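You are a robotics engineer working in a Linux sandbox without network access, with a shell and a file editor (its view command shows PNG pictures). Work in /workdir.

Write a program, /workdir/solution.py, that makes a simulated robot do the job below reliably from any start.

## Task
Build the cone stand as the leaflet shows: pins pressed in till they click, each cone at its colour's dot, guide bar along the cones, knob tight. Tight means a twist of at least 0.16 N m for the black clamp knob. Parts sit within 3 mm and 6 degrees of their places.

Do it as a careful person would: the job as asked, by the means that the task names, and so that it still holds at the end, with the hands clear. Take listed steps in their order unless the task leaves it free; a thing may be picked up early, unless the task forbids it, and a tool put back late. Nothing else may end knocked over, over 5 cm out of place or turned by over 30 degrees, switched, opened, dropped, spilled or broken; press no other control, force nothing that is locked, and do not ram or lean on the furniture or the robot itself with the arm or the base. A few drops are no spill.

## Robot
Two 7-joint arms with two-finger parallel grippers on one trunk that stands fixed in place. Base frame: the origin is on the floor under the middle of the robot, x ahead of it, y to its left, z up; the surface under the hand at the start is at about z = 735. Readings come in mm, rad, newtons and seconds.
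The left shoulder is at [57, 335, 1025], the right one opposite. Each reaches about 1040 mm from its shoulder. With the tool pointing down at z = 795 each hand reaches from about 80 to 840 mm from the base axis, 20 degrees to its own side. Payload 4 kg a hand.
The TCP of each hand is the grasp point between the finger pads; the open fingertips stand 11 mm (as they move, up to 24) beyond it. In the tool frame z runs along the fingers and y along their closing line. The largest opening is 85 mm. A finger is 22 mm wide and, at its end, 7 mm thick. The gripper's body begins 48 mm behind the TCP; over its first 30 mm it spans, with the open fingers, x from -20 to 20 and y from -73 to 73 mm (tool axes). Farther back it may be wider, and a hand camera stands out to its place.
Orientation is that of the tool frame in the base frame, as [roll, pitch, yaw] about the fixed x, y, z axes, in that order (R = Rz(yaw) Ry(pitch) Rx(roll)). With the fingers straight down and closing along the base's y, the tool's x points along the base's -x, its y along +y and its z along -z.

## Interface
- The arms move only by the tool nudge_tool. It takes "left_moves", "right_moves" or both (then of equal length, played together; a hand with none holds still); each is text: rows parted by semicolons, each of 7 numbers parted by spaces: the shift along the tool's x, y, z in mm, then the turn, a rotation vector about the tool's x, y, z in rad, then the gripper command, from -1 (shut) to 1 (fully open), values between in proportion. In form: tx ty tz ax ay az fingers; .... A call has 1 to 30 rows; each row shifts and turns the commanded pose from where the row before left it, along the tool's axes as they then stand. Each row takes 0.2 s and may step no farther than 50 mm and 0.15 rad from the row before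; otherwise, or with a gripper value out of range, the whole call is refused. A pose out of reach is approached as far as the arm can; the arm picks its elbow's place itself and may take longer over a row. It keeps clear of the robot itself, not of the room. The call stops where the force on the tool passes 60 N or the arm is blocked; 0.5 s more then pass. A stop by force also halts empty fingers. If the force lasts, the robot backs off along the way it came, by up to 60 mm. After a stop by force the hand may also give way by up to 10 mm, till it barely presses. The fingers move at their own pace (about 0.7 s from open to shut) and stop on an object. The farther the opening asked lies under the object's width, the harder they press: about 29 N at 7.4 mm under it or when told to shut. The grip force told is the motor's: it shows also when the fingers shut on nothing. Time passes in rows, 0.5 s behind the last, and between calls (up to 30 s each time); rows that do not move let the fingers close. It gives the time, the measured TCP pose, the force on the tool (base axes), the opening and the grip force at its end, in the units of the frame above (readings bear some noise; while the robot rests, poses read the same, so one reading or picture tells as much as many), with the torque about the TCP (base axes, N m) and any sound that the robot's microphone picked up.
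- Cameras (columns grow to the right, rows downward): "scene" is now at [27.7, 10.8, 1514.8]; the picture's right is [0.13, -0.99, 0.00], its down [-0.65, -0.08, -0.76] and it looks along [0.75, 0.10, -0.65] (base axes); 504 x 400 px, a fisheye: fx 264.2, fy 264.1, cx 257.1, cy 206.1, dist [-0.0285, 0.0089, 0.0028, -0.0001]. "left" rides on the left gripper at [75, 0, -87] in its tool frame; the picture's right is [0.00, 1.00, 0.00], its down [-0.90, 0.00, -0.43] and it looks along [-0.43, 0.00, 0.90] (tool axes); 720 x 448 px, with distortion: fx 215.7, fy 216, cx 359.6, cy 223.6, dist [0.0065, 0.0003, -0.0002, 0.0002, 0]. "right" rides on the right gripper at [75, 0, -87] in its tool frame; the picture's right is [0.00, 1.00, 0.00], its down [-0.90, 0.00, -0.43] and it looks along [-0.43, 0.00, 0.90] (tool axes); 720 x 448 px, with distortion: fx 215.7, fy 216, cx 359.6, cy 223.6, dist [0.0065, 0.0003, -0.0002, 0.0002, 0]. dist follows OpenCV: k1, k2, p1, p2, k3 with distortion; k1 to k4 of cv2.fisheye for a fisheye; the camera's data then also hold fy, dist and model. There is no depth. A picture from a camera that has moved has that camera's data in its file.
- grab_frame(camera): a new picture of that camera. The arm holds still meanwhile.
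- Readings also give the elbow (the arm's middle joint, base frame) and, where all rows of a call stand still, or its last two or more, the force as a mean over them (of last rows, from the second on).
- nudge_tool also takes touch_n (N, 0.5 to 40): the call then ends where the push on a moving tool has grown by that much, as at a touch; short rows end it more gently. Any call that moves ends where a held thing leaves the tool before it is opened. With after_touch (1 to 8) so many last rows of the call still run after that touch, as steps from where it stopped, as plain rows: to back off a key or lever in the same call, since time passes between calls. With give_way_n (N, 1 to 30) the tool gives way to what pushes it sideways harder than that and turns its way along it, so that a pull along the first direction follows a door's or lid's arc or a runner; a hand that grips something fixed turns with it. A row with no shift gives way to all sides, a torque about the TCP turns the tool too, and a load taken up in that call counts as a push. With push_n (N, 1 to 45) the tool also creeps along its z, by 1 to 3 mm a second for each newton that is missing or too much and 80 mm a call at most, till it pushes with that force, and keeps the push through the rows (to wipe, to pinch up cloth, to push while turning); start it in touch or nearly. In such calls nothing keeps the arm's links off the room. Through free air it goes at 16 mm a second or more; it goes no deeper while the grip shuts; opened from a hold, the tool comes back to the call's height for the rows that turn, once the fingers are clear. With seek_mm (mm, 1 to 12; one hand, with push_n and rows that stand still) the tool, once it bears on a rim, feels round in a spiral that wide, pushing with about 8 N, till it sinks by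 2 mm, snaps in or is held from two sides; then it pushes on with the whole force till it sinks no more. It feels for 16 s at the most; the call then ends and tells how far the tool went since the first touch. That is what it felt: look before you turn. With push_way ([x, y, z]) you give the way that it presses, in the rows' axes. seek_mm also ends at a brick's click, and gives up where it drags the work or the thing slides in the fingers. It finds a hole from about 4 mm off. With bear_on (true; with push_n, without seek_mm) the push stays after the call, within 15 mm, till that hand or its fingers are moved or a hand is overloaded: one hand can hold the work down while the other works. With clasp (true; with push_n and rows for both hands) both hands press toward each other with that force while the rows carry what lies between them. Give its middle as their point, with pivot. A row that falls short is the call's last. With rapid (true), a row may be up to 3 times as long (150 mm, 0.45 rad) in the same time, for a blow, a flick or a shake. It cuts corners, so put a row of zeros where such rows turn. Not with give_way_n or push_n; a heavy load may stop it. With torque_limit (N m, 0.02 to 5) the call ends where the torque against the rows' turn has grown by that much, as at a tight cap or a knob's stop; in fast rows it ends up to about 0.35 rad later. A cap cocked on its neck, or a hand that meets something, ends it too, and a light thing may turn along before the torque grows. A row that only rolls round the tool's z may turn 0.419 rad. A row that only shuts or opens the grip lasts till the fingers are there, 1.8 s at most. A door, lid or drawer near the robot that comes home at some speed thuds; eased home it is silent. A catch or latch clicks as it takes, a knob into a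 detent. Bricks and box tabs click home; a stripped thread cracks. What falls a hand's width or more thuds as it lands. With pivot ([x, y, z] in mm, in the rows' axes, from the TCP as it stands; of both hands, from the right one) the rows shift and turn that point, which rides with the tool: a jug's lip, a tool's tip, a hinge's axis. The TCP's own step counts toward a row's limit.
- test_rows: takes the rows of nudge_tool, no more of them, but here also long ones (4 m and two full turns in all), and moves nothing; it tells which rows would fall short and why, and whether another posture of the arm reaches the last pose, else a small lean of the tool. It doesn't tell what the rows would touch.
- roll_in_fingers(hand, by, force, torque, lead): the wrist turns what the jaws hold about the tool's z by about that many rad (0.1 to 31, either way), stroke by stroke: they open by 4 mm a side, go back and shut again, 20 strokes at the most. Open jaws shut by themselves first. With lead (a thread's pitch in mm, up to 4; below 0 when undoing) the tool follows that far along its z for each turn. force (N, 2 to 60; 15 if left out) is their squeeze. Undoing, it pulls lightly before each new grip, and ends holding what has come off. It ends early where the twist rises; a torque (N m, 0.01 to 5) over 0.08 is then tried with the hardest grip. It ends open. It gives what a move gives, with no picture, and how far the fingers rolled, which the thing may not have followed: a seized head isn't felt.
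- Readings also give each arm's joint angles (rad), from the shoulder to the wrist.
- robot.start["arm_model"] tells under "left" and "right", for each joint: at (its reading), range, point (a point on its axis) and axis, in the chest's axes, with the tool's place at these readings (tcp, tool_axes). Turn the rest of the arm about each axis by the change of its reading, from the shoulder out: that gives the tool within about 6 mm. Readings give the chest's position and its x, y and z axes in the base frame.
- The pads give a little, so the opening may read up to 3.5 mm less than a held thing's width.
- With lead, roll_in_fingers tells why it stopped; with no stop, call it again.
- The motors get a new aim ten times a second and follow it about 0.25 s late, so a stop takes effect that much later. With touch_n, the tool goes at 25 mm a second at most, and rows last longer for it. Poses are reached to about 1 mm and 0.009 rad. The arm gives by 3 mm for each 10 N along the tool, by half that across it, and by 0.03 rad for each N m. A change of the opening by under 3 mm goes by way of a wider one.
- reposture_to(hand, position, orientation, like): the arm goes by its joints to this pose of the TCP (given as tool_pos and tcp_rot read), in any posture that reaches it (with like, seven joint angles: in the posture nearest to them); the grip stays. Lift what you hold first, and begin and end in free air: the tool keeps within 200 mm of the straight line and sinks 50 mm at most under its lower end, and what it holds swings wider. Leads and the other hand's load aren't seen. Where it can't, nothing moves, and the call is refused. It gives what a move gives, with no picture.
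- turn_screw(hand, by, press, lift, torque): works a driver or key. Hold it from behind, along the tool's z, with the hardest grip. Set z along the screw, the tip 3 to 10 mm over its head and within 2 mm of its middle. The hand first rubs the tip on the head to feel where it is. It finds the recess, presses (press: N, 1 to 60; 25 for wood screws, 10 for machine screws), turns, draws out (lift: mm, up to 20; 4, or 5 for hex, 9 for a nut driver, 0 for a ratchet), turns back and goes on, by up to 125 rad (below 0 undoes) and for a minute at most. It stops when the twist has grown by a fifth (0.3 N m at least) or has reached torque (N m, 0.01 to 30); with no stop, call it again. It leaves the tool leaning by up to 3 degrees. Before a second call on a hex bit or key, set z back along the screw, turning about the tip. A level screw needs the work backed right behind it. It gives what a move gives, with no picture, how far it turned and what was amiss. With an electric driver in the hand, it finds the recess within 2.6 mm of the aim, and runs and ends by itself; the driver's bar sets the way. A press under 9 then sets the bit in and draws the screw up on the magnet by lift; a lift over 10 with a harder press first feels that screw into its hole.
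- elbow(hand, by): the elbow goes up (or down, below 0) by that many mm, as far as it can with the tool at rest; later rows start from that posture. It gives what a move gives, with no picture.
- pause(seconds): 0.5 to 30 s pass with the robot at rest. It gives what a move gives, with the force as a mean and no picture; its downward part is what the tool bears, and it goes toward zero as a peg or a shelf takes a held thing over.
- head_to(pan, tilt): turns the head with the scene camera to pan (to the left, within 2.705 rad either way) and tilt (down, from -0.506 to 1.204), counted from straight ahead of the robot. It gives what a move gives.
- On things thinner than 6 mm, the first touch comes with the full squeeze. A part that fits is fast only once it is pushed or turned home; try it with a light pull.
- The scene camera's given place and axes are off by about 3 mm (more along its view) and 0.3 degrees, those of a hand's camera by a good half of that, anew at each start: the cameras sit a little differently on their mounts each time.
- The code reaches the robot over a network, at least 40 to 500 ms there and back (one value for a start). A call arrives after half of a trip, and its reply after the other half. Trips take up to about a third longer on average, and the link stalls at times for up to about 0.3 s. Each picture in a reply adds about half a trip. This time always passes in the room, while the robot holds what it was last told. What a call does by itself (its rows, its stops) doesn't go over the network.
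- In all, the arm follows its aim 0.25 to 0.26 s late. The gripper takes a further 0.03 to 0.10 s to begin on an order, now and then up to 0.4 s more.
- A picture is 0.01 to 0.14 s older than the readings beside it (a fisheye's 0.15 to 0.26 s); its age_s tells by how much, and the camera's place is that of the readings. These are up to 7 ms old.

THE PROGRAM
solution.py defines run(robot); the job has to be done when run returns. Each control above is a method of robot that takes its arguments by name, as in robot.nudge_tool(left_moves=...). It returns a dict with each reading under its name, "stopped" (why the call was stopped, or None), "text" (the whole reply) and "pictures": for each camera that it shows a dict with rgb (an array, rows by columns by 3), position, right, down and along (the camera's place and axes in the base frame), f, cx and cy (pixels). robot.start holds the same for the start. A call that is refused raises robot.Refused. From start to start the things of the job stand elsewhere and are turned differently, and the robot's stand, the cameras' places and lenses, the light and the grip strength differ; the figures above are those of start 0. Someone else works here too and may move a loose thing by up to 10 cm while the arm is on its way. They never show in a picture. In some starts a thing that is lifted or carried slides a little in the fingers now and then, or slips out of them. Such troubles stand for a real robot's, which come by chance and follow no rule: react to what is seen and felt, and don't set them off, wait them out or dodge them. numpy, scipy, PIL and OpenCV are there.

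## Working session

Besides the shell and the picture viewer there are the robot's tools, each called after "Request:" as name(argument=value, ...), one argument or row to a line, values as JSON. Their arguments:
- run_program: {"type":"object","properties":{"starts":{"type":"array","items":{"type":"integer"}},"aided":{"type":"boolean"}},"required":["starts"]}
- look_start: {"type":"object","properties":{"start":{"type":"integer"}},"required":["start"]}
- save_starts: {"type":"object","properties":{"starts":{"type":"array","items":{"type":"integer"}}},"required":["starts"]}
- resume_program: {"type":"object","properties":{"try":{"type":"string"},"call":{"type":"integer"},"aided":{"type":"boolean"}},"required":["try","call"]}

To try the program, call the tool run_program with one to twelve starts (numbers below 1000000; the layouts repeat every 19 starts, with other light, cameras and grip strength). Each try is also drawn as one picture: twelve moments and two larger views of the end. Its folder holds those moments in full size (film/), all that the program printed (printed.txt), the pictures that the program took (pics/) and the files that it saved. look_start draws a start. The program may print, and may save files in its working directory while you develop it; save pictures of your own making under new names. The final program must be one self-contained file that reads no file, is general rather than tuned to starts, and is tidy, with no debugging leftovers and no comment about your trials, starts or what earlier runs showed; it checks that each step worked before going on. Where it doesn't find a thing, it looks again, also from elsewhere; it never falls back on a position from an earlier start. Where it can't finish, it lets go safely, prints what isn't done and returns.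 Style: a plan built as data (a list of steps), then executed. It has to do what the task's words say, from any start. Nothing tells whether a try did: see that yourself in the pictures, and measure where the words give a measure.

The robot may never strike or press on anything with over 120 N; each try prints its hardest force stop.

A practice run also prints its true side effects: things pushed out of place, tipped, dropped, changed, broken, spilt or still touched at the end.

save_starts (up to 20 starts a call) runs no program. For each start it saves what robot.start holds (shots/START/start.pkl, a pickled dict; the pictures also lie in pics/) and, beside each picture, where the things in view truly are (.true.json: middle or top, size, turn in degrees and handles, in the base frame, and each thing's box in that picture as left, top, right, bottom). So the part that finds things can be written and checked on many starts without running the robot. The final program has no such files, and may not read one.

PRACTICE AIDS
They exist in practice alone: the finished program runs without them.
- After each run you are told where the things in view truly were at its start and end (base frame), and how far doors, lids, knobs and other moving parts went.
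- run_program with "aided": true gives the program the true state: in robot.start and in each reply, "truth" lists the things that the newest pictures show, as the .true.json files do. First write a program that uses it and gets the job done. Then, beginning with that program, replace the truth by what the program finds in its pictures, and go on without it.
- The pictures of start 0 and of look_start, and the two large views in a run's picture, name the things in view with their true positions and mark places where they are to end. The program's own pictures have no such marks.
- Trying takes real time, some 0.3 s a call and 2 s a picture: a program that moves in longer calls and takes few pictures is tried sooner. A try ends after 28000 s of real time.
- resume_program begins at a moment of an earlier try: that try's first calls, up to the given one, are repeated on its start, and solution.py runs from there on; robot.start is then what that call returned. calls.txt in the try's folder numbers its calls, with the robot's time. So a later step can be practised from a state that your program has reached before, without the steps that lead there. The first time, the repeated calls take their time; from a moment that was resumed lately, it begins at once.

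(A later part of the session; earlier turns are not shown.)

```bash
cd /workdir && ls -la . src runs && cat src/a_geometry.py
```

```text
.:
total 68
drwxr-xr-x  8 agent agent 4096 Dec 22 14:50 .
drwxr-xr-x 22 root  root  4096 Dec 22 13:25 ..
-rw-r--r--  1 agent agent  282 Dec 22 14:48 ds.py
-rw-r--r--  1 agent agent 1673 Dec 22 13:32 geo.py
-rw-r--r--  1 agent agent  665 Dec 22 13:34 mont.py
drwxr-xr-x  2 agent agent 4096 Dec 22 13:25 pics
drwxr-xr-x 17 agent agent 4096 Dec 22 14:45 runs
drwxr-xr-x 21 agent agent 4096 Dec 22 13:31 shots
-rw-r--r--  1 agent agent 4638 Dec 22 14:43 solution.py
drwxr-xr-x  2 agent agent 4096 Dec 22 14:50 src
drwxr-xr-x  3 agent agent 4096 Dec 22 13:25 start0
-rw-r--r--  1 agent agent 2012 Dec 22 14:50 t1.py
drwxr-xr-x  2 agent agent 4096 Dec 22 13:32 tmp
-rw-r--r--  1 agent agent  270 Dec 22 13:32 up.py
-rw-r--r--  1 agent agent 2641 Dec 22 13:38 xlib.py

runs:
total 68
drwxr-xr-x 17 agent agent 4096 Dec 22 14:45 .
drwxr-xr-x  8 agent agent 4096 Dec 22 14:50 ..
drwxr-xr-x  3 agent agent 4096 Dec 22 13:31 002_start1
drwxr-xr-x  4 agent agent 4096 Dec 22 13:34 003_start0
drwxr-xr-x  4 agent agent 4096 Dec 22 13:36 004_start0
drwxr-xr-x  4 agent agent 4096 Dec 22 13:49 005_start0
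drwxr-xr-x  4 agent agent 4096 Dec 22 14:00 006_start0
drwxr-xr-x  4 agent agent 4096 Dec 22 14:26 007_start0
drwxr-xr-x  4 agent agent 4096 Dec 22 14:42 008_start0
drwxr-xr-x  4 agent agent 4096 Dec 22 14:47 009_start20
drwxr-xr-x  4 agent agent 4096 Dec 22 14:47 009_start22
drwxr-xr-x  4 agent agent 4096 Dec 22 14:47 009_start23
drwxr-xr-x  4 agent agent 4096 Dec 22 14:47 009_start24
drwxr-xr-x  4 agent agent 4096 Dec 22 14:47 009_start26
drwxr-xr-x  4 agent agent 4096 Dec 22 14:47 009_start27
drwxr-xr-x  4 agent agent 4096 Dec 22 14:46 009_start31
drwxr-xr-x  4 agent agent 4096 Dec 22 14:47 009_start35

src:
total 40
drwxr-xr-x 2 agent agent  4096 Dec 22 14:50 .
drwxr-xr-x 8 agent agent  4096 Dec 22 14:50 ..
-rw-r--r-- 1 agent agent  5537 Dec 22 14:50 a_geometry.py
-rw-r--r-- 1 agent agent  5393 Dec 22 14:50 b_parts.py
-rw-r--r-- 1 agent agent 15315 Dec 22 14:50 c_vision.py
"""Builds the overlock cone stand as its leaflet shows.

The parts are found by fitting their outlines to pictures of the hand cameras.
PLAN lists the steps; each is carried out, checked, and repeated if need be.
Lengths are in mm, angles in rad, forces in N. A pose is a 4 x 4 matrix.
"""
from dataclasses import dataclass, field
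from functools import lru_cache
from itertools import product

import cv2
import numpy as np
from numpy.linalg import inv, norm
from scipy.spatial.transform import Rotation

# ---------------------------------------------------------------- geometry

X, Y, Z = np.eye(3)
DEG = np.pi / 180


def shift(x=0.0, y=0.0, z=0.0):
    pose = np.eye(4)
    pose[:3, 3] = x, y, z
    return pose


def turn(vector):
    pose = np.eye(4)
    pose[:3, :3] = cv2.Rodrigues(np.asarray(vector, float))[0]
    return pose


def turn_vector(pose):
    return Rotation.from_matrix(pose[:3, :3]).as_rotvec()


def apply(pose, points):
    return np.asarray(points) @ pose[:3, :3].T + pose[:3, 3]


def about(point, motion):
    """The motion, made about the given point instead of the origin."""
    return shift(*point) @ motion @ shift(*-np.asarray(point))


def unit(vectors):
    return vectors / (norm(vectors, axis=-1, keepdims=True) + 1e-12)


def angle_between(a, b):
    return float(np.arccos(np.clip(unit(a) @ unit(b), -1, 1)))


def wrapped(angle, period=2 * np.pi):
    return (angle + period / 2) % period - period / 2


def heading(pose):
    return float(np.arctan2(pose[1, 0], pose[0, 0]))


def tilt(pose):
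    return angle_between(pose[:3, 2], Z)


# An edge is a row of six numbers: a point and the direction of the line there.

def line(a, b, inset=0.0):
    a, b = np.array(a, float), np.array(b, float)
    length, way = norm(b - a) - 2 * inset, unit(b - a)
    count = max(2, int(1.6 * np.sqrt(length)))
    steps = inset + length * (np.arange(count) + 0.5) / count
    return np.hstack([a + steps[:, None] * way, np.tile(way, (count, 1))])


def ring(radius, z, x=0.0, y=0.0):
    angles = np.linspace(0, 2 * np.pi, 4 * int(1 + 1.9 * np.sqrt(radius)), endpoint=False)
    c, s = np.cos(angles), np.sin(angles)
    return np.column_stack([x + radius * c, y + radius * s, z + 0 * c, -s, c, 0 * c])


def corners(length, width, z, x=0.0):
    return [(x + i * length / 2, j * width / 2, z) for i, j in ((1, 1), (-1, 1), (-1, -1), (1, -1))]


def rectangle(length, width, z, x=0.0):
    c = corners(length, width, z, x)
    return np.vstack([line(c[i - 1], c[i], 0.07 * width) for i in range(4)])


def beyond(*gaps):
    """Signed distance from a solid, given how far a point is past each pair of its faces."""
    gaps = np.array(gaps)
    return norm(np.maximum(gaps, 0), axis=0) + np.minimum(gaps.max(axis=0), 0)


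class Round:
    """A cylinder or a cut cone on the z axis."""

    def __init__(self, r0, r1, z0, z1):
        self.radii, self.ends = (r0, r1), (z0, z1)
        self.edges = np.vstack([ring(r0, z0), ring(r1, z1)])

    def distance(self, q):
        z = q[..., 2]
        return beyond(np.hypot(q[..., 0], q[..., 1]) - np.interp(z, self.ends, self.radii),
                      np.maximum(self.ends[0] - z, z - self.ends[1]))

    def flanks(self, eye):
        """The two lines in which the side turns away from the eye."""
        (r0, r1), (z0, z1) = self.radii, self.ends
        cosine = (r0 + (r1 - r0) * (eye[2] - z0) / (z1 - z0)) / (np.hypot(*eye[:2]) + 1e-9)
        if abs(cosine) >= 1:
            return []
        angles = np.arctan2(eye[1], eye[0]) + np.arccos(cosine) * np.array([-1, 1])
        return [line((r0 * c, r0 * s, z0), (r1 * c, r1 * s, z1))
                for c, s in zip(np.cos(angles), np.sin(angles))]


class Block:
    """A box on the z axis."""

    def __init__(self, length, width, z0, z1):
        self.half, self.ends = (length / 2, width / 2), (z0, z1)
        posts = map(line, corners(length, width, z0), corners(length, width, z1))
        self.edges = np.vstack([rectangle(length, width, z1), rectangle(length, width, z0), *posts])

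    def distance(self, q):
        z = q[..., 2]
        return beyond(abs(q[..., 0]) - self.half[0], abs(q[..., 1]) - self.half[1],
                      np.maximum(self.ends[0] - z, z - self.ends[1]))

    def flanks(self, eye):
        return []


class Shape:
    """Solids stacked on one axis, with the holes and prints that show on them.

    Rims at the heights in `soft` are rounded or lie in shadow: they give no sharp line.
    """

    SIGHT = np.array([0.8, 1.6, 3, 5, 8, 12, 17, 23, 30, 40, 52, 66, 82, 100])

    def __init__(self, solids, marks=(), soft=()):
        self.solids = solids
        rims = np.vstack([solid.edges for solid in solids])
        self.points = rims[:, :3]
        self.edges = np.vstack([rims[~np.isin(rims[:, 2], soft)], *marks])
        self.height = self.points[:, 2].max()
        self.middle = Z * self.height / 2
        self.radius = norm(self.points - self.middle, axis=1).max()

    def distance(self, q):
        return np.min([solid.distance(q) for solid in self.solids], axis=0)

    def outline(self, pose, eye):
        """Points and directions of the lines that an eye sees of the shape."""
        eye = apply(inv(pose), eye)
        edges = np.vstack([self.edges] + [f for solid in self.solids for f in solid.flanks(eye)])
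        rays = edges[:, None, :3] + unit(eye - edges[:, None, :3]) * self.SIGHT[:, None]
        edges = edges[self.distance(rays).min(axis=1) > -0.12]
        return apply(pose, edges[:, :3]), edges[:, 3:] @ pose[:3, :3].T
```

```bash
cd /workdir && cat src/b_parts.py src/c_vision.py
```

```text
# ---------------------------------------------------------------- the kit

TABLE_Z = 735.0
MAT_LENGTH, MAT_WIDTH, MAT_HEIGHT = 870.0, 380.0, 6.0
PIN_PLACES = (-135, -55, 55, 135)
DOT_OFFSET = -38
RACK_PLACES = (-69, -23, 23, 69)
HOLDER_PLACES = (-27, 27)
LEAFLET_LEAN = 30 * DEG
HUES = {"red": (0, 14), "yellow": (45, 14), "green": (115, 45), "blue": (228, 35)}


@dataclass(eq=False)
class Kind:
    """What is known of a part beforehand. Its origin is the middle of its foot."""
    shape: Shape
    sides: int = 0             # turns about its axis that look alike; 0 if it is round
    tone: str = ""             # "dark", "light" or a colour
    rests: tuple = (0,)        # tilts, in degrees, in which it can lie on a table
    width: float = 0.0         # between the fingers
    hold: float = 0.0          # height on its axis at which it is gripped
    depth: float = 0.0         # how far the fingertips reach past that point


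def cone_kind(colour):
    solids = [Round(24, 24, 0, 4), Round(27.5, 21.3, 4, 85), Round(21.3, 18, 85, 88),
              Round(12.5, 11.3, 88, 96)]
    return Kind(Shape(solids, [ring(19.5, 0)]), 0, colour, (0, 94), 48.5, 58, 9)


def leaflet_lines():
    rows = [line((-203, -1, z), (203, -1, z)) for z in (7, 92, 177)]
    return rows + [line((x, -1, 7), (x, -1, 262)) for x in (-68, 68)]


KINDS = {
    "mat": Kind(Shape([Block(MAT_LENGTH, MAT_WIDTH, 0, MAT_HEIGHT)], soft=[0]), 2),
    "leaflet": Kind(Shape([Block(420, 2, 0, 297)], leaflet_lines()), 1),
    "base": Kind(Shape([Block(350, 96, 0, 20)],
                       [rectangle(10.7, 10.7, 20)] + [ring(4.25, 20, x) for x in PIN_PLACES]
                       + [ring(7, 20, x, DOT_OFFSET) for x in PIN_PLACES], soft=[0]), 1, "light"),
    "rack": Kind(Shape([Block(180, 44, 0, 22)], soft=[0]), 2),
    "holder": Kind(Shape([Block(104, 60, 0, 22)], soft=[0]), 2),
    "pin": Kind(Shape([Round(4, 4, 0, 14), Round(6, 6, 14, 68), Round(6, 4, 68, 74)], soft=[68]),
                0, "", (90,), 12, 60, 10),
    "pad": Kind(Shape([Round(28, 27.7, 0, 12)], [ring(7.25, 12), ring(7.25, 0)]),
                0, "dark", (0,), 56, 7, 5),
    "insert": Kind(Shape([Round(17.5, 17.5, 0, 7), Round(17.5, 13.4, 7, 34)],
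                         [ring(6.5, 34), ring(6.5, 0)], soft=[7]),
                   0, "light", (0, 98, 180), 35, 15, 12),
    "lower mast": Kind(Shape([Block(10, 10, 0, 13), Block(18, 18, 13, 108)],
                             [rectangle(10.7, 10.7, 108)]), 4, "dark", (90,), 18, 92, 11),
    "upper mast": Kind(Shape([Block(10, 10, 0, 13), Block(14, 14, 13, 88), Block(10, 10, 88, 99.5),
                              Round(3, 3, 99.5, 112)]), 4, "", (90,), 14, 72, 11),
    "bar": Kind(Shape([Block(300, 20, 0, 12)],
                      [rectangle(10.7, 10.7, 12)] + [ring(4.5, 12, x) for x in PIN_PLACES],
                      soft=[0]), 2, "", (0,), 20, 7, 5),
    "knob": Kind(Shape([Round(8, 8, 0, 6), Round(15.3, 15, 6, 17)]),
                 0, "dark", (0, 180), 30.5, 11, 8),
    **{colour + " cone": cone_kind(colour) for colour in HUES},
}


@dataclass(eq=False)
class Thing:
    """One object in the room, and where it is believed to be (None if that isn't known)."""
    name: str
    pose: np.ndarray = None
    views: list = field(default_factory=list)    # pictures of it since it last moved
    seat: np.ndarray = None                      # its pose on the base, once it is built in

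    @property
    def kind(self):
        return KINDS[self.name]

    @property
    def shape(self):
        return self.kind.shape

    @property
    def middle(self):
        return apply(self.pose, self.shape.middle)

    def distance(self, points):
        return self.shape.distance(apply(inv(self.pose), points))


# ---------------------------------------------------------------- the gripper

FULL_OPENING = 85.0
CAMERA_PLACE = np.array([75.0, 0.0, -87.0])
CAMERA_MOUNT = shift(*CAMERA_PLACE) @ turn(Z * 90 * DEG) @ turn(X * -25.5 * DEG)


def fingertip(opening):
    """How far the fingertips stand beyond the TCP."""
    return 11 + 0.935 * (np.sqrt(57.1 ** 2 - (opening / 2 - 4.9) ** 2) - 43)


def gripper_prisms(opening):
    """Fingers, links and palm in the tool frame, each as (x from, x to, corners in y and z)."""
    y, z = opening / 2, fingertip(opening)
    finger = [(y, z), (y + 7, z), (y + 17, z - 27), (y + 17, z - 38), (y, z - 38)]
    links = [(y + 1, z - 38), (y + 16, z - 37), (y + 31, z - 48), (68, -88), (6, -80)]
    prisms = [(-half, half, np.array(outline) * (side, 1))
              for half, outline in ((11, finger), (19, links)) for side in (-1, 1)]
    return prisms + [(-37, 37, np.array([(-32, -62), (32, -62), (43, -88), (-43, -88)]))]


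@lru_cache(maxsize=None)
def gripper_points(opening):
    """Points on the outside of the hand, with its camera and wrist, in the tool frame."""
    camera = (50, 100, np.array([(-63, -78), (63, -78), (63, -125), (-63, -125)]))
    points = [ring(48, z)[::3, :3] for z in range(-100, -380, -30)]
    for x0, x1, outline in gripper_prisms(opening) + [camera]:
        pitch = 5.5 if x1 < 15 else 11
        for a, b in zip(outline, np.roll(outline, 1, axis=0)):
            points.append([(x, *yz) for x in np.linspace(x0, x1, int((x1 - x0) / pitch) + 1)
                           for yz in np.linspace(a, b, int(norm(b - a) / pitch) + 1, endpoint=False)])
    return np.vstack(points)


# ---------------------------------------------------------------- pictures


def sample(image, pixels):
    """The image between its pixels; zero outside."""
    grid = pixels.reshape(pixels.shape[0], -1, 2).astype(np.float32)
    return cv2.remap(image, grid, None, cv2.INTER_LINEAR).reshape(pixels.shape[:-1] + image.shape[2:])


def edge_field(image, floor):
    """For each pixel, cos and sin of twice the angle of the edge's normal, faded where it is weak."""
    gx = cv2.Scharr(image, cv2.CV_32F, 1, 0, scale=1 / 32)
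    gy = cv2.Scharr(image, cv2.CV_32F, 0, 1, scale=1 / 32)
    add = np.ones((1, 3))
    xx, yy, xy = (cv2.transform(a * b, add) for a, b in ((gx, gx), (gy, gy), (gx, gy)))
    return np.dstack([xx - yy, 2 * xy]) / (xx + yy + floor ** 2)[..., None]


def doubled(normals):
    c, s = normals[..., 0], normals[..., 1]
    return np.stack([c * c - s * s, 2 * c * s], axis=-1)


def given_pose(picture):
    pose = shift(*picture["position"])
    axes = np.column_stack([picture[axis] for axis in ("right", "down", "along")])
    pose[:3, :3] = Rotation.from_matrix(axes).as_matrix()
    return pose


class Camera:
    """How a hand camera really sits, compared with what its pictures say."""

    def __init__(self, picture, tcp):
        self.offset = tcp - (given_pose(picture) @ inv(CAMERA_MOUNT))[:3, 3]
        self.error = np.eye(4)


class View:
    """One picture of a hand camera."""

    def __init__(self, picture, camera, opening):
        self.camera = camera
        self.given = shift(*camera.offset) @ given_pose(picture)
        self.tool = self.given @ inv(CAMERA_MOUNT)
        self.focal = np.array([picture["f"], picture.get("fy", picture["f"])])
        self.centre = np.array([picture["cx"], picture["cy"]])
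        self.distortion = [float(k) for k in picture.get("dist", [0] * 5)]
        self.rgb = np.ascontiguousarray(picture["rgb"], np.uint8)
        self.clear = np.zeros(self.rgb.shape[:2], np.uint8)
        self.clear[3:-3, 3:-3] = 255
        for x0, x1, outline in gripper_prisms(opening):
            self.cover(apply(self.tool, [(x, *yz) for x in (x0, x1) for yz in outline]))

    @property
    def pose(self):
        return self.given @ self.camera.error

    @property
    def eye(self):
        return self.pose[:3, 3]

    def project(self, points):
        q = apply(inv(self.pose).astype(points.dtype), points)
        depth = np.maximum(q[..., 2], 1)
        x, y = np.clip(q[..., 0] / depth, -4, 4), np.clip(q[..., 1] / depth, -4, 4)
        k1, k2, p1, p2, k3 = self.distortion
        r = x * x + y * y
        gain = 1 + r * (k1 + r * (k2 + r * k3)) + 2 * p1 * y + 2 * p2 * x
        return np.stack([x * gain + p2 * r, y * gain + p1 * r], axis=-1) * self.focal + self.centre

    def cover(self, points):
        """Leave out the part of the picture that these points span."""
        hull = cv2.convexHull(self.project(points).astype(np.int32))
        cv2.fillConvexPoly(self.clear, hull, 0)
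        cv2.polylines(self.clear, [hull], True, 0, 9)

    def shows(self, pixels):
        return sample(self.clear, pixels) == 255

    def unhidden(self, points, others):
        """Which points have none of the other things between them and the camera."""
        free = np.ones(len(points), bool)
        rays = points[:, None] + unit(self.eye - points)[:, None] * np.arange(3, 200, 6)[:, None]
        for other in others:
            near = norm(rays[:, ::4] - other.middle, axis=2).min(axis=1) < other.shape.radius + 12
            if near.any():
                free[near] &= other.distance(rays[near]).min(axis=1) > 0.3
        return free

    def outline(self, shape, pose, others=()):
        """The points and directions of a shape's lines that show here, and their share of all."""
        points, ways = shape.outline(pose, self.eye)
        seen = self.shows(self.project(points))
        if seen.any():
            seen[seen] = self.unhidden(points[seen], others)
        return points[seen], ways[seen], seen.mean()

    def across(self, points, ways):
        """The pixels of line points, and the lines' normals in the picture."""
        pixels = self.project(points)
        return pixels, unit(self.project(points + 0.2 * ways) - pixels)[..., ::-1] * (1, -1)

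    def agreement(self, points, ways):
        """For each line point, from -1 to 1, how well an edge of the picture runs along it."""
        pixels, normals = self.across(points, ways)
        return (sample(filtered(self)[1], pixels) * doubled(normals)).sum(axis=-1)

    def edges_near(self, points, ways, reach):
        """For each line point: pixels to the nearest clear edge, a weight, and pixels per mm of shift."""
        pixels, normals = self.across(points, ways)
        slopes = np.column_stack([((self.project(points + 0.1 * axis) - pixels) * normals).sum(axis=1)
                                  for axis in (X, Y, Z)]) / 0.1
        span = np.clip(reach * np.median(norm(slopes, axis=1)), 1.5, 25)
        steps = np.arange(-np.ceil(span) - 1, np.ceil(span) + 1.1, 0.5)
        track = pixels[:, None] + normals[:, None] * steps[:, None]
        along = normals[:, None, ::-1] * (1, -1)
        profile = sum(sample(filtered(self)[0], track + k * along) for k in (-1, 0, 1)) / 3
        rise = norm(profile[:, 2:] - profile[:, :-2], axis=2)
        before, here, after = rise[:, :-2], rise[:, 1:-1], rise[:, 2:]
        merit = (here >= before) * (here > after) * np.sqrt(here) * np.exp(-(steps[2:-2] / span) ** 2)
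        best = np.arange(len(points)), merit.argmax(axis=1)
        before, here, after = before[best], here[best], after[best]
        between = np.clip(0.25 * (after - before) / (2 * here - before - after + 1e-9), -0.25, 0.25)
        weights = (merit[best] > 0) * here ** 2 / (here ** 2 + 0.05 ** 2)
        return steps[2:-2][best[1]] + between, weights, slopes


@lru_cache(maxsize=24)
def filtered(view):
    """A view's smoothed log picture and its edge field."""
    image = np.log(cv2.GaussianBlur(view.rgb.astype(np.float32), (0, 0), 0.7) + 25)
    return image, edge_field(image, 0.035)


def has_colour(rgb, colour, saturation=None):
    """Which pixels have the colour of that thread."""
    hsv = cv2.cvtColor(np.float32(rgb).reshape(-1, 1, 3), cv2.COLOR_RGB2HSV).reshape(np.shape(rgb))
    hue, spread = HUES[colour]
    least = saturation or (0.58 if colour in ("red", "yellow") else 0.3)
    return (abs(wrapped(hsv[..., 0] - hue, 360)) < spread) & (hsv[..., 1] > least) & (hsv[..., 2] > 25)


# ---------------------------------------------------------------- fitting outlines


def freedom(shifts=(), turns=()):
    """The motions that a fit may make, each of about the size that is expected."""
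    return np.array([[*v, 0, 0, 0] for v in shifts] + [[0, 0, 0, *v] for v in turns], float).T


SLIDING = freedom([10 * X, 10 * Y], [0.2 * Z])
FREE = freedom([10 * X, 10 * Y, 6 * Z], [0.2 * X, 0.2 * Y, 0.2 * Z])


def motion(vector):
    return shift(*vector[:3]) @ turn(vector[3:])


def robust_step(slopes, offsets, weights, made, scale):
    """Least squares that plays down stray edges and keeps the sum of all steps near zero."""
    step = np.zeros(len(made))
    for width in (4 * scale, 2 * scale, scale, scale):
        weighted = slopes.T * (weights / (1 + ((offsets - slopes @ step) / width) ** 2) ** 2)
        step = np.linalg.solve(weighted @ slopes + np.eye(len(made)), weighted @ offsets - made)
    return step


def fit(shape, pose, views, moves, others=(), reaches=(5, 3, 2, 1), pivot=None):
    """The pose near the given one in which the shape's lines lie on the pictures' edges."""
    pivot = shape.middle if pivot is None else pivot
    made = np.zeros(moves.shape[1])
    for reach in reaches:
        centre, rows = apply(pose, pivot), []
        for view in views:
            points, ways, _ = view.outline(shape, pose, others)
            if len(points) >= 6:
                offsets, weights, slopes = view.edges_near(points, ways, reach)
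                slopes = np.hstack([slopes, np.cross(points - centre, slopes)]) @ moves
                rows.append((slopes, offsets, weights))
        if not rows:
            break
        step = robust_step(*map(np.concatenate, zip(*rows)), made, 0.6 + 0.25 * reach)
        made += step
        pose = about(centre, motion(moves @ step)) @ pose
    return pose


def calibrate(camera, shape, pose, views, others):
    """Set the camera's mounting error from views of one level thing; gives that thing's pose."""
    moves = freedom([10 * X, 10 * Y, 5 * Z], [0.2 * Z])
    play = freedom(2 * np.eye(3), 0.004 * np.eye(3))
    made = np.zeros(10)
    for reach in (7, 5, 4, 3, 2, 1, 1):
        centre, rows = apply(pose, shape.middle), []
        for view in views:
            points, ways, _ = view.outline(shape, pose, others)
            if len(points) >= 6:
                offsets, weights, slopes = view.edges_near(points, ways, reach)
                axes = view.pose[:3, :3]
                of_thing = np.hstack([slopes, np.cross(points - centre, slopes)]) @ moves
                of_camera = -np.hstack([slopes @ axes, np.cross(points - view.eye, slopes) @ axes]) @ play
                rows.append((np.hstack([of_thing, of_camera]), offsets, weights))
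        step = robust_step(*map(np.concatenate, zip(*rows)), made, 0.5 * reach)
        made += step
        pose = about(centre, motion(moves @ step[:4])) @ pose
        camera.error = camera.error @ motion(play @ step[4:])
    return pose


def match(shape, pose, views, others=()):
    """How well the pictures show the shape in that pose: near 1 if it is there, near 0 if not."""
    votes = [np.zeros(8)]
    for view in views:
        points, ways, _ = view.outline(shape, pose, others)
        if len(points):
            votes.append(view.agreement(points, ways))
    return float(np.concatenate(votes).mean())


def best_views(views, shape, pose, count=4):
    """The views that show most of a shape, from nearest."""
    points, middle = apply(pose, shape.points), apply(pose, shape.middle)
    worth = {view: view.shows(view.project(points)).mean() / norm(view.eye - middle) for view in views}
    return sorted((view for view in views if worth[view] > 0), key=worth.get, reverse=True)[:count]


def tone_fits(kind, pose, views, others):
    """Whether the inside of the outline is as dark, as light or as coloured as the part."""
    if not kind.tone:
        return True
    skin = kind.shape.middle + 0.7 * (kind.shape.points - kind.shape.middle)
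    skin, inside, around = apply(pose, skin), [], []
    halo = apply(pose, kind.shape.middle) + ring(kind.shape.radius + 15, 0)[:, :3]
    for view in views:
        for points, colours in ((skin, inside), (halo, around)):
            pixels = view.project(points)
            colours.extend(sample(view.rgb, pixels)[view.shows(pixels) & view.unhidden(points, others)])
    if not inside or not around:
        return False
    if kind.tone in HUES:
        return has_colour(np.array(inside), kind.tone).mean() > 0.3
    colour = np.median(inside, axis=0)
    contrast = colour.mean() / np.median(around, axis=0).mean()
    if np.ptp(colour) > 0.36 * colour.max() + 4:
        return False
    return contrast < 0.85 if kind.tone == "dark" else contrast > 0.75


class Search:
    """Proposes poses for a part from several views of one stretch of the table."""

    def __init__(self, views, low, high, cell):
        self.views, self.low, self.cell = views, np.array(low[:2], float), cell
        self.grid = np.stack(np.meshgrid(np.arange(low[0], high[0], cell),
                                         np.arange(low[1], high[1], cell), [0.0]), -1)[:, :, 0]
        self.levels = {}

    def from_above(self, z):
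        """For each view, where it shows the level plane at z, and how much that counts."""
        plane = np.float32(self.grid + Z * z)
        for view in self.views:
            pixels = view.project(plane)
            ray = plane - np.float32(view.eye)
            steepness = ray[..., 2] ** 2 / (ray * ray).sum(axis=2)
            yield view, pixels, view.shows(pixels) * steepness ** 2

    def level(self, z):
        """The edges on which the views agree at that height."""
        if z not in self.levels:
            total, weights = 0, 0.15
            for view, pixels, weight in self.from_above(z):
                total += edge_field(sample(filtered(view)[0], pixels), 0.04) * weight[..., None]
                weights += weight
            self.levels[z] = cv2.split(cv2.GaussianBlur(total / weights[..., None], (0, 0), 0.7))
        return self.levels[z]

    def peaks(self, score, count, apart):
        size = 2 * int(apart / self.cell) + 1
        rows, columns = np.nonzero((score == cv2.dilate(score, np.ones((size, size)))) & (score > 0))
        order = np.argsort(-score[rows, columns])[:count]
        return list(zip(rows[order], columns[order]))

    def by_outline(self, shape, poses, count, allowed):
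        """The best places for a shape that has one of the given poses but for a level shift."""
        height, width = self.grid.shape[:2]
        best, which = np.zeros((height, width), np.float32), np.zeros((height, width), int)
        for index, pose in enumerate(poses):
            points, ways = shape.outline(pose, apply(pose, shape.middle) + 2000 * Z)
            level = abs(ways[:, 2]) < 0.5
            points, normals = points[level], doubled(unit(ways[level, 1::-1] * (1, -1)))
            score = np.zeros_like(best)
            for point, normal in zip(points, normals):
                i, j = np.rint(point[1::-1] / self.cell).astype(int)
                if abs(i) < height and abs(j) < width:
                    target = score[max(-i, 0):height - max(i, 0), max(-j, 0):width - max(j, 0)]
                    for part, factor in zip(self.level(4 * round(point[2] / 4)), normal):
                        source = part[max(i, 0):height + min(i, 0), max(j, 0):width + min(j, 0)]
                        cv2.scaleAdd(source, factor / len(points), target, target)
            which[score > best] = index
            np.maximum(best, score, best)
        return [shift(*self.grid[at]) @ poses[which[at]]
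                for at in self.peaks(best * allowed(self.grid), count, 7)]

    def by_colour(self, colour, z, count, allowed):
        """Points at that height where the views agree on a patch of the colour."""
        total, weights = 0, 0.15
        for view, pixels, weight in self.from_above(z):
            total += has_colour(sample(view.rgb, pixels), colour) * np.sqrt(weight)
            weights += np.sqrt(weight)
        score = cv2.GaussianBlur(np.float32(total / weights) ** 2, (0, 0), 15 / self.cell)
        return [self.grid[at] + Z * z for at in self.peaks((score - 0.1) * allowed(self.grid), count, 40)]


def resting(kind, degrees, floor, step=None):
    """Poses of a part that rests with that tilt on a level floor, its middle over the origin."""
    pose = turn(Y * degrees * DEG) @ shift(*-kind.shape.middle)
    pose = shift(z=floor - apply(pose, kind.shape.points)[:, 2].min()) @ pose
    sides = kind.sides if degrees % 180 == 0 else 1
    if sides == 0:
        return [pose]
    step = step or min(12 * DEG, 4 / kind.shape.radius)
    return [turn(Z * angle) @ pose for angle in np.arange(0, 2 * np.pi / sides, step)]
```

```bash
cd /workdir && cat t1.py ds.py xlib.py solution.py
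```

```text
import time,sys
exec(''.join(open(f'src/{n}.py').read() for n in ['a_geometry','b_parts','c_vision']))
from ds import *
np.set_printoptions(precision=2,suppress=True,linewidth=200)
def getviews(d):
    D=dataset(d); cams={h:Camera(json.load(open(f'{d}/pics/000_{h}.json')),np.array(D['start'][h+'_tool_pos'])) for h in('left','right')}
    V=[]
    for x in D['data']:
        v=View(x['cam'],cams[x['hand']],85); v.tag=x['tag']; v.hand=x['hand']; V.append(v)
    return D,cams,V
def draw(v,things,s=2,box=None):
    im=v.rgb.copy(); im[v.clear==0]=im[v.clear==0]//2+np.uint8([0,0,70])
    im=cv2.resize(im,None,fx=s,fy=s,interpolation=cv2.INTER_CUBIC)
    for t in things:
        p,w,_=v.outline(t.shape,t.pose,[o for o in things if o is not t and o.name not in('mat',)])
        if len(p):
            for u in (v.project(p)+.5)*s-.5: cv2.circle(im,(int(u[0]*8),int(u[1]*8)),7,(0,255,255),-1,cv2.LINE_AA,3)
    if box: im=im[int(box[1]*s):int(box[3]*s),int(box[0]*s):int(box[2]*s)]
    return im[:,:,::-1]
if __name__=='__main__':
  for d in sorted(glob.glob('runs/009*')):
    D,cams,V=getviews(d); S=[v for v in V if v.tag=='survey']; t0=time.time()
    s=Search(S,(150,-700),(900,700),3)
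    k=KINDS['base']; out=[]
    for p in s.by_outline(k.shape,resting(k,0,741),4,lambda g:1):
        for q in (p,p@turn(Z*np.pi)):
            vs=best_views(S,k.shape,q); q=fit(k.shape,q,vs,SLIDING); out.append((match(k.shape,q,vs),q))
    out.sort(key=lambda x:-x[0]); p=out[0][1]
    tb=[t for t in D['truth'] if 'base' in t['name']][0]
    print(d,np.array([o[0] for o in out[:4]]),p[:3,3],heading(p)/DEG,tb['centre'],tb['yaw'],time.time()-t0)
    for h in cams:
        vs=[v for v in V if v.hand==h and v.tag!='close'][2:]
        q=calibrate(cams[h],k.shape,p,vs,()); print('   ',h,q[:3,3],round(heading(q)/DEG,2),cams[h].offset,cams[h].error[:3,3],turn_vector(cams[h].error)/DEG,np.array([match(k.shape,q,[v]) for v in vs]),np.array([norm(fit(k.shape,q,[v],SLIDING,reaches=(2,1))[:2,3]-q[:2,3]) for v in vs]))
import pickle,glob,cv2,numpy as np,json
def dataset(d):
    D=pickle.load(open(d+'/data.pkl','rb'))
    fs=[f for f in sorted(glob.glob(d+'/pics/*.png')) if '/000_' not in f]
    for f,x in zip(fs,D['data']): x['cam']['rgb']=cv2.imread(f)[:,:,::-1].copy(); x['file']=f
    return D
import numpy as np, cv2, time, pickle
from scipy.spatial.transform import Rotation as Rot
LOG=open('log.txt','w')
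def log(*a): print(*a,file=LOG,flush=True)
def down(yaw=0.0,pitch=0.0):
    return Rot.from_euler('z',yaw).as_matrix()@Rot.from_euler('y',-pitch).as_matrix()@np.diag([-1.,1,-1])
class Arm:
    def __init__(s,robot,side):
        s.r=robot; s.side=side; s.last=robot.start; s.g=s.last[side+'_width']/42.5-1; s.g=min(1,s.g)
        if s.last[side+'_grasp_force']>3: s.g=-1
        s.cp,s.cR=s.p,s.R
    @property
    def p(s): return np.array(s.last[s.side+'_tool_pos'])
    @property
    def R(s): return Rot.from_euler('xyz',s.last[s.side+'_tcp_rot']).as_matrix()
    @property
    def F(s): return np.array(s.last[s.side+'_force'])
    def rows(s,rows,**k):
        t='; '.join(' '.join(f'{v:.4f}' for v in r) for r in rows)
        s.last=s.r.nudge_tool(**{s.side+'_moves':t},**k); return s.last
    def sync(s): s.cp=s.p-s.F*[.15,.15,.3]
    def go(s,p,R=None,step=40,tag=None,**k):
        p=np.array(p,float); p0,R0=s.cp,s.cR
        if R is None: R=R0
        rv=Rot.from_matrix(R0.T@R).as_rotvec()
        n=int(max(1,np.ceil(np.linalg.norm(p-p0)/step),np.ceil(np.linalg.norm(rv)/.14)))
        rows=[]
        for i in range(n):
            Ri=R0@Rot.from_rotvec(rv*i/n).as_matrix()
            rows.append([*(Ri.T@(p-p0)/n),*(rv/n),s.g])
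        for i in range(0,n,30):
            if s.rows(rows[i:i+30],**k)['stopped']: break
        s.cp,s.cR=p,R
        if s.last['stopped']:
            d=(p-p0)/np.linalg.norm(p-p0); s.cp=p0+d*((s.p-p0)@d)
        if tag or s.last['stopped'] or np.linalg.norm(s.p-p)>4: s.show(tag or 'go',p)
        return s.last
    def fine(s,p,tol=.4):
        p=np.array(p,float); s.go(p,step=8); E=[]
        for i in range(6):
            e=p-s.p; E.append(np.round(e,1).tolist())
            if np.linalg.norm(e[:2])<tol: break
            s.go(s.cp+e*.7,step=.5); s.cp=p
        log('fine',E)
    def by(s,d,**k): return s.go(s.cp+d,**k)
    def push(s,n,rows=8,**k):
        s.rows([[0]*6+[s.g]]*rows,push_n=n,**k); s.sync(); s.show(f'push{n}{k}')
    def grip(s,w):
        s.g=w/42.5-1; s.rows([[0]*6+[s.g]]*2); s.show('grip')
    def show(s,tag,p=None):
        L=s.last;d=s.side
        extra=[l for l in L['text'].split('\n') if not l.startswith(('clock','left','right_','right joints','chest','head','stopped in row'))]
        log(tag,L['clock'],L[d+'_tool_pos'],'' if p is None else np.round(s.p-p,1),'F',L[d+'_force'],'T',L[d+'_wrist_torque'],'w',L[d+'_width'],L[d+'_grasp_force'],(L['stopped'] or '')[:70],*extra)
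    def pic(s):
        return s.r.grab_frame(camera=s.side)
import numpy as np, cv2, time, pickle
from scipy.spatial.transform import Rotation as Rot
LOG=open('log.txt','w')
def log(*a): print(*a,file=LOG,flush=True)
def down(yaw=0.0,pitch=0.0):
    return Rot.from_euler('z',yaw).as_matrix()@Rot.from_euler('y',-pitch).as_matrix()@np.diag([-1.,1,-1])
class Arm:
    def __init__(s,robot,side):
        s.r=robot; s.side=side; s.last=robot.start; s.g=s.last[side+'_width']/42.5-1; s.g=min(1,s.g)
        if s.last[side+'_grasp_force']>3: s.g=-1
        s.cp,s.cR=s.p,s.R
    @property
    def p(s): return np.array(s.last[s.side+'_tool_pos'])
    @property
    def R(s): return Rot.from_euler('xyz',s.last[s.side+'_tcp_rot']).as_matrix()
    @property
    def F(s): return np.array(s.last[s.side+'_force'])
    def rows(s,rows,**k):
        t='; '.join(' '.join(f'{v:.4f}' for v in r) for r in rows)
        s.last=s.r.nudge_tool(**{s.side+'_moves':t},**k); return s.last
    def sync(s): s.cp=s.p-s.F*[.15,.15,.3]
    def go(s,p,R=None,step=40,tag=None,**k):
        p=np.array(p,float); p0,R0=s.cp,s.cR
        if R is None: R=R0
        rv=Rot.from_matrix(R0.T@R).as_rotvec()
        n=int(max(1,np.ceil(np.linalg.norm(p-p0)/step),np.ceil(np.linalg.norm(rv)/.14)))
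        rows=[]
        for i in range(n):
            Ri=R0@Rot.from_rotvec(rv*i/n).as_matrix()
            rows.append([*(Ri.T@(p-p0)/n),*(rv/n),s.g])
        for i in range(0,n,30):
            if s.rows(rows[i:i+30],**k)['stopped']: break
        s.cp,s.cR=p,R
        if s.last['stopped']:
            d=(p-p0)/np.linalg.norm(p-p0); s.cp=p0+d*((s.p-p0)@d)
        if tag or s.last['stopped'] or np.linalg.norm(s.p-p)>4: s.show(tag or 'go',p)
        return s.last
    def fine(s,p,tol=.4):
        p=np.array(p,float); s.go(p,step=8); E=[]
        for i in range(6):
            e=p-s.p; E.append(np.round(e,1).tolist())
            if np.linalg.norm(e[:2])<tol: break
            s.go(s.cp+e*.7,step=.5); s.cp=p
        log('fine',E)
    def by(s,d,**k): return s.go(s.cp+d,**k)
    def push(s,n,rows=8,**k):
        s.rows([[0]*6+[s.g]]*rows,push_n=n,**k); s.sync(); s.show(f'push{n}{k}')
    def grip(s,w):
        s.g=w/42.5-1; s.rows([[0]*6+[s.g]]*2); s.show('grip')
    def show(s,tag,p=None):
        L=s.last;d=s.side
        extra=[l for l in L['text'].split('\n') if not l.startswith(('clock','left','right_','right joints','chest','head','stopped in row'))]
        log(tag,L['clock'],L[d+'_tool_pos'],'' if p is None else np.round(s.p-p,1),'F',L[d+'_force'],'T',L[d+'_wrist_torque'],'w',L[d+'_width'],L[d+'_grasp_force'],(L['stopped'] or '')[:70],*extra)
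    def pic(s):
        return s.r.grab_frame(camera=s.side)
def run(robot):
    t0=time.time()
    A={'right':Arm(robot,'right'),'left':Arm(robot,'left')}; S={'right':-1,'left':1}
    truth={}; data=[]
    def T(r):
        for t in r.get('truth',[]): truth[(t['name'],tuple(t['centre']))]=t
    T(robot.start)
    def shot(h,p,R,tag):
        a=A[h]; a.go(p,R,step=45); a.rows([[0]*6+[a.g]]); r=a.pic(); T(r)
        q={k:v for k,v in r['pictures'][h].items() if k!='rgb'}
        data.append(dict(hand=h,tag=tag,cam=q,aim=(a.cp,a.cR),read={k:v for k,v in a.last.items() if k.startswith(h)},truth=r['truth']))
    base=np.array([t for t in truth.values() if 'base' in t['name']][0]['centre'])
    things=[t for t in truth.values() if 'base' not in t['name'] and 'silver' not in t['name']]
    rng=np.random.default_rng(int(base[0]))
    for h in A: shot(h,[400,base[1]+S[h]*400,1020],down(S[h]*.5),'survey')
    for h in A:
        s=S[h]; a=A[h]
        shot(h,[base[0]+30,base[1]+s*380,1000],down(s*.3),'survey')
        shot(h,[base[0]-110,base[1]+s*130,1000],down(0),'survey')
        shot(h,[base[0]+30,base[1]+s*100,980],down(0),'survey')
        shot(h,[base[0]+10,base[1]+s*30,900],down(0,-.35),'cal')
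        shot(h,[base[0],base[1]+s*10,900],down(s*np.pi/2),'cal')
        shot(h,[base[0]-30,base[1]+s*30,900],down(s*np.pi,-.35),'cal')
        mine=[t for t in things if (t['centre'][1]-base[1])*s>0 and 270<np.hypot(t['centre'][0]-57,t['centre'][1]-s*335)<730 and (t['centre'][0]<base[0]+70 or abs(t['centre'][1]-base[1])>330)]
        mine.sort(key=lambda t:-t['tilt']-8*('mast' in t['name'])-rng.random()*5)
        for t in mine[:3]:
            c=np.array(t['centre']); a.go([*a.cp[:2],930],down(s*np.pi/2),step=45)
            shot(h,[c[0]-20,c[1]+s*10,910 if t['foot_top_z'][1]>800 else 890],down(s*np.pi/2),'close')
        a.go([400,base[1]+s*400,1000],step=45)
    pickle.dump(dict(data=data,truth=list(truth.values()),start={k:v for k,v in robot.start.items() if k!='pictures'}),open('data.pkl','wb'))
    print(round(time.time()-t0))
```

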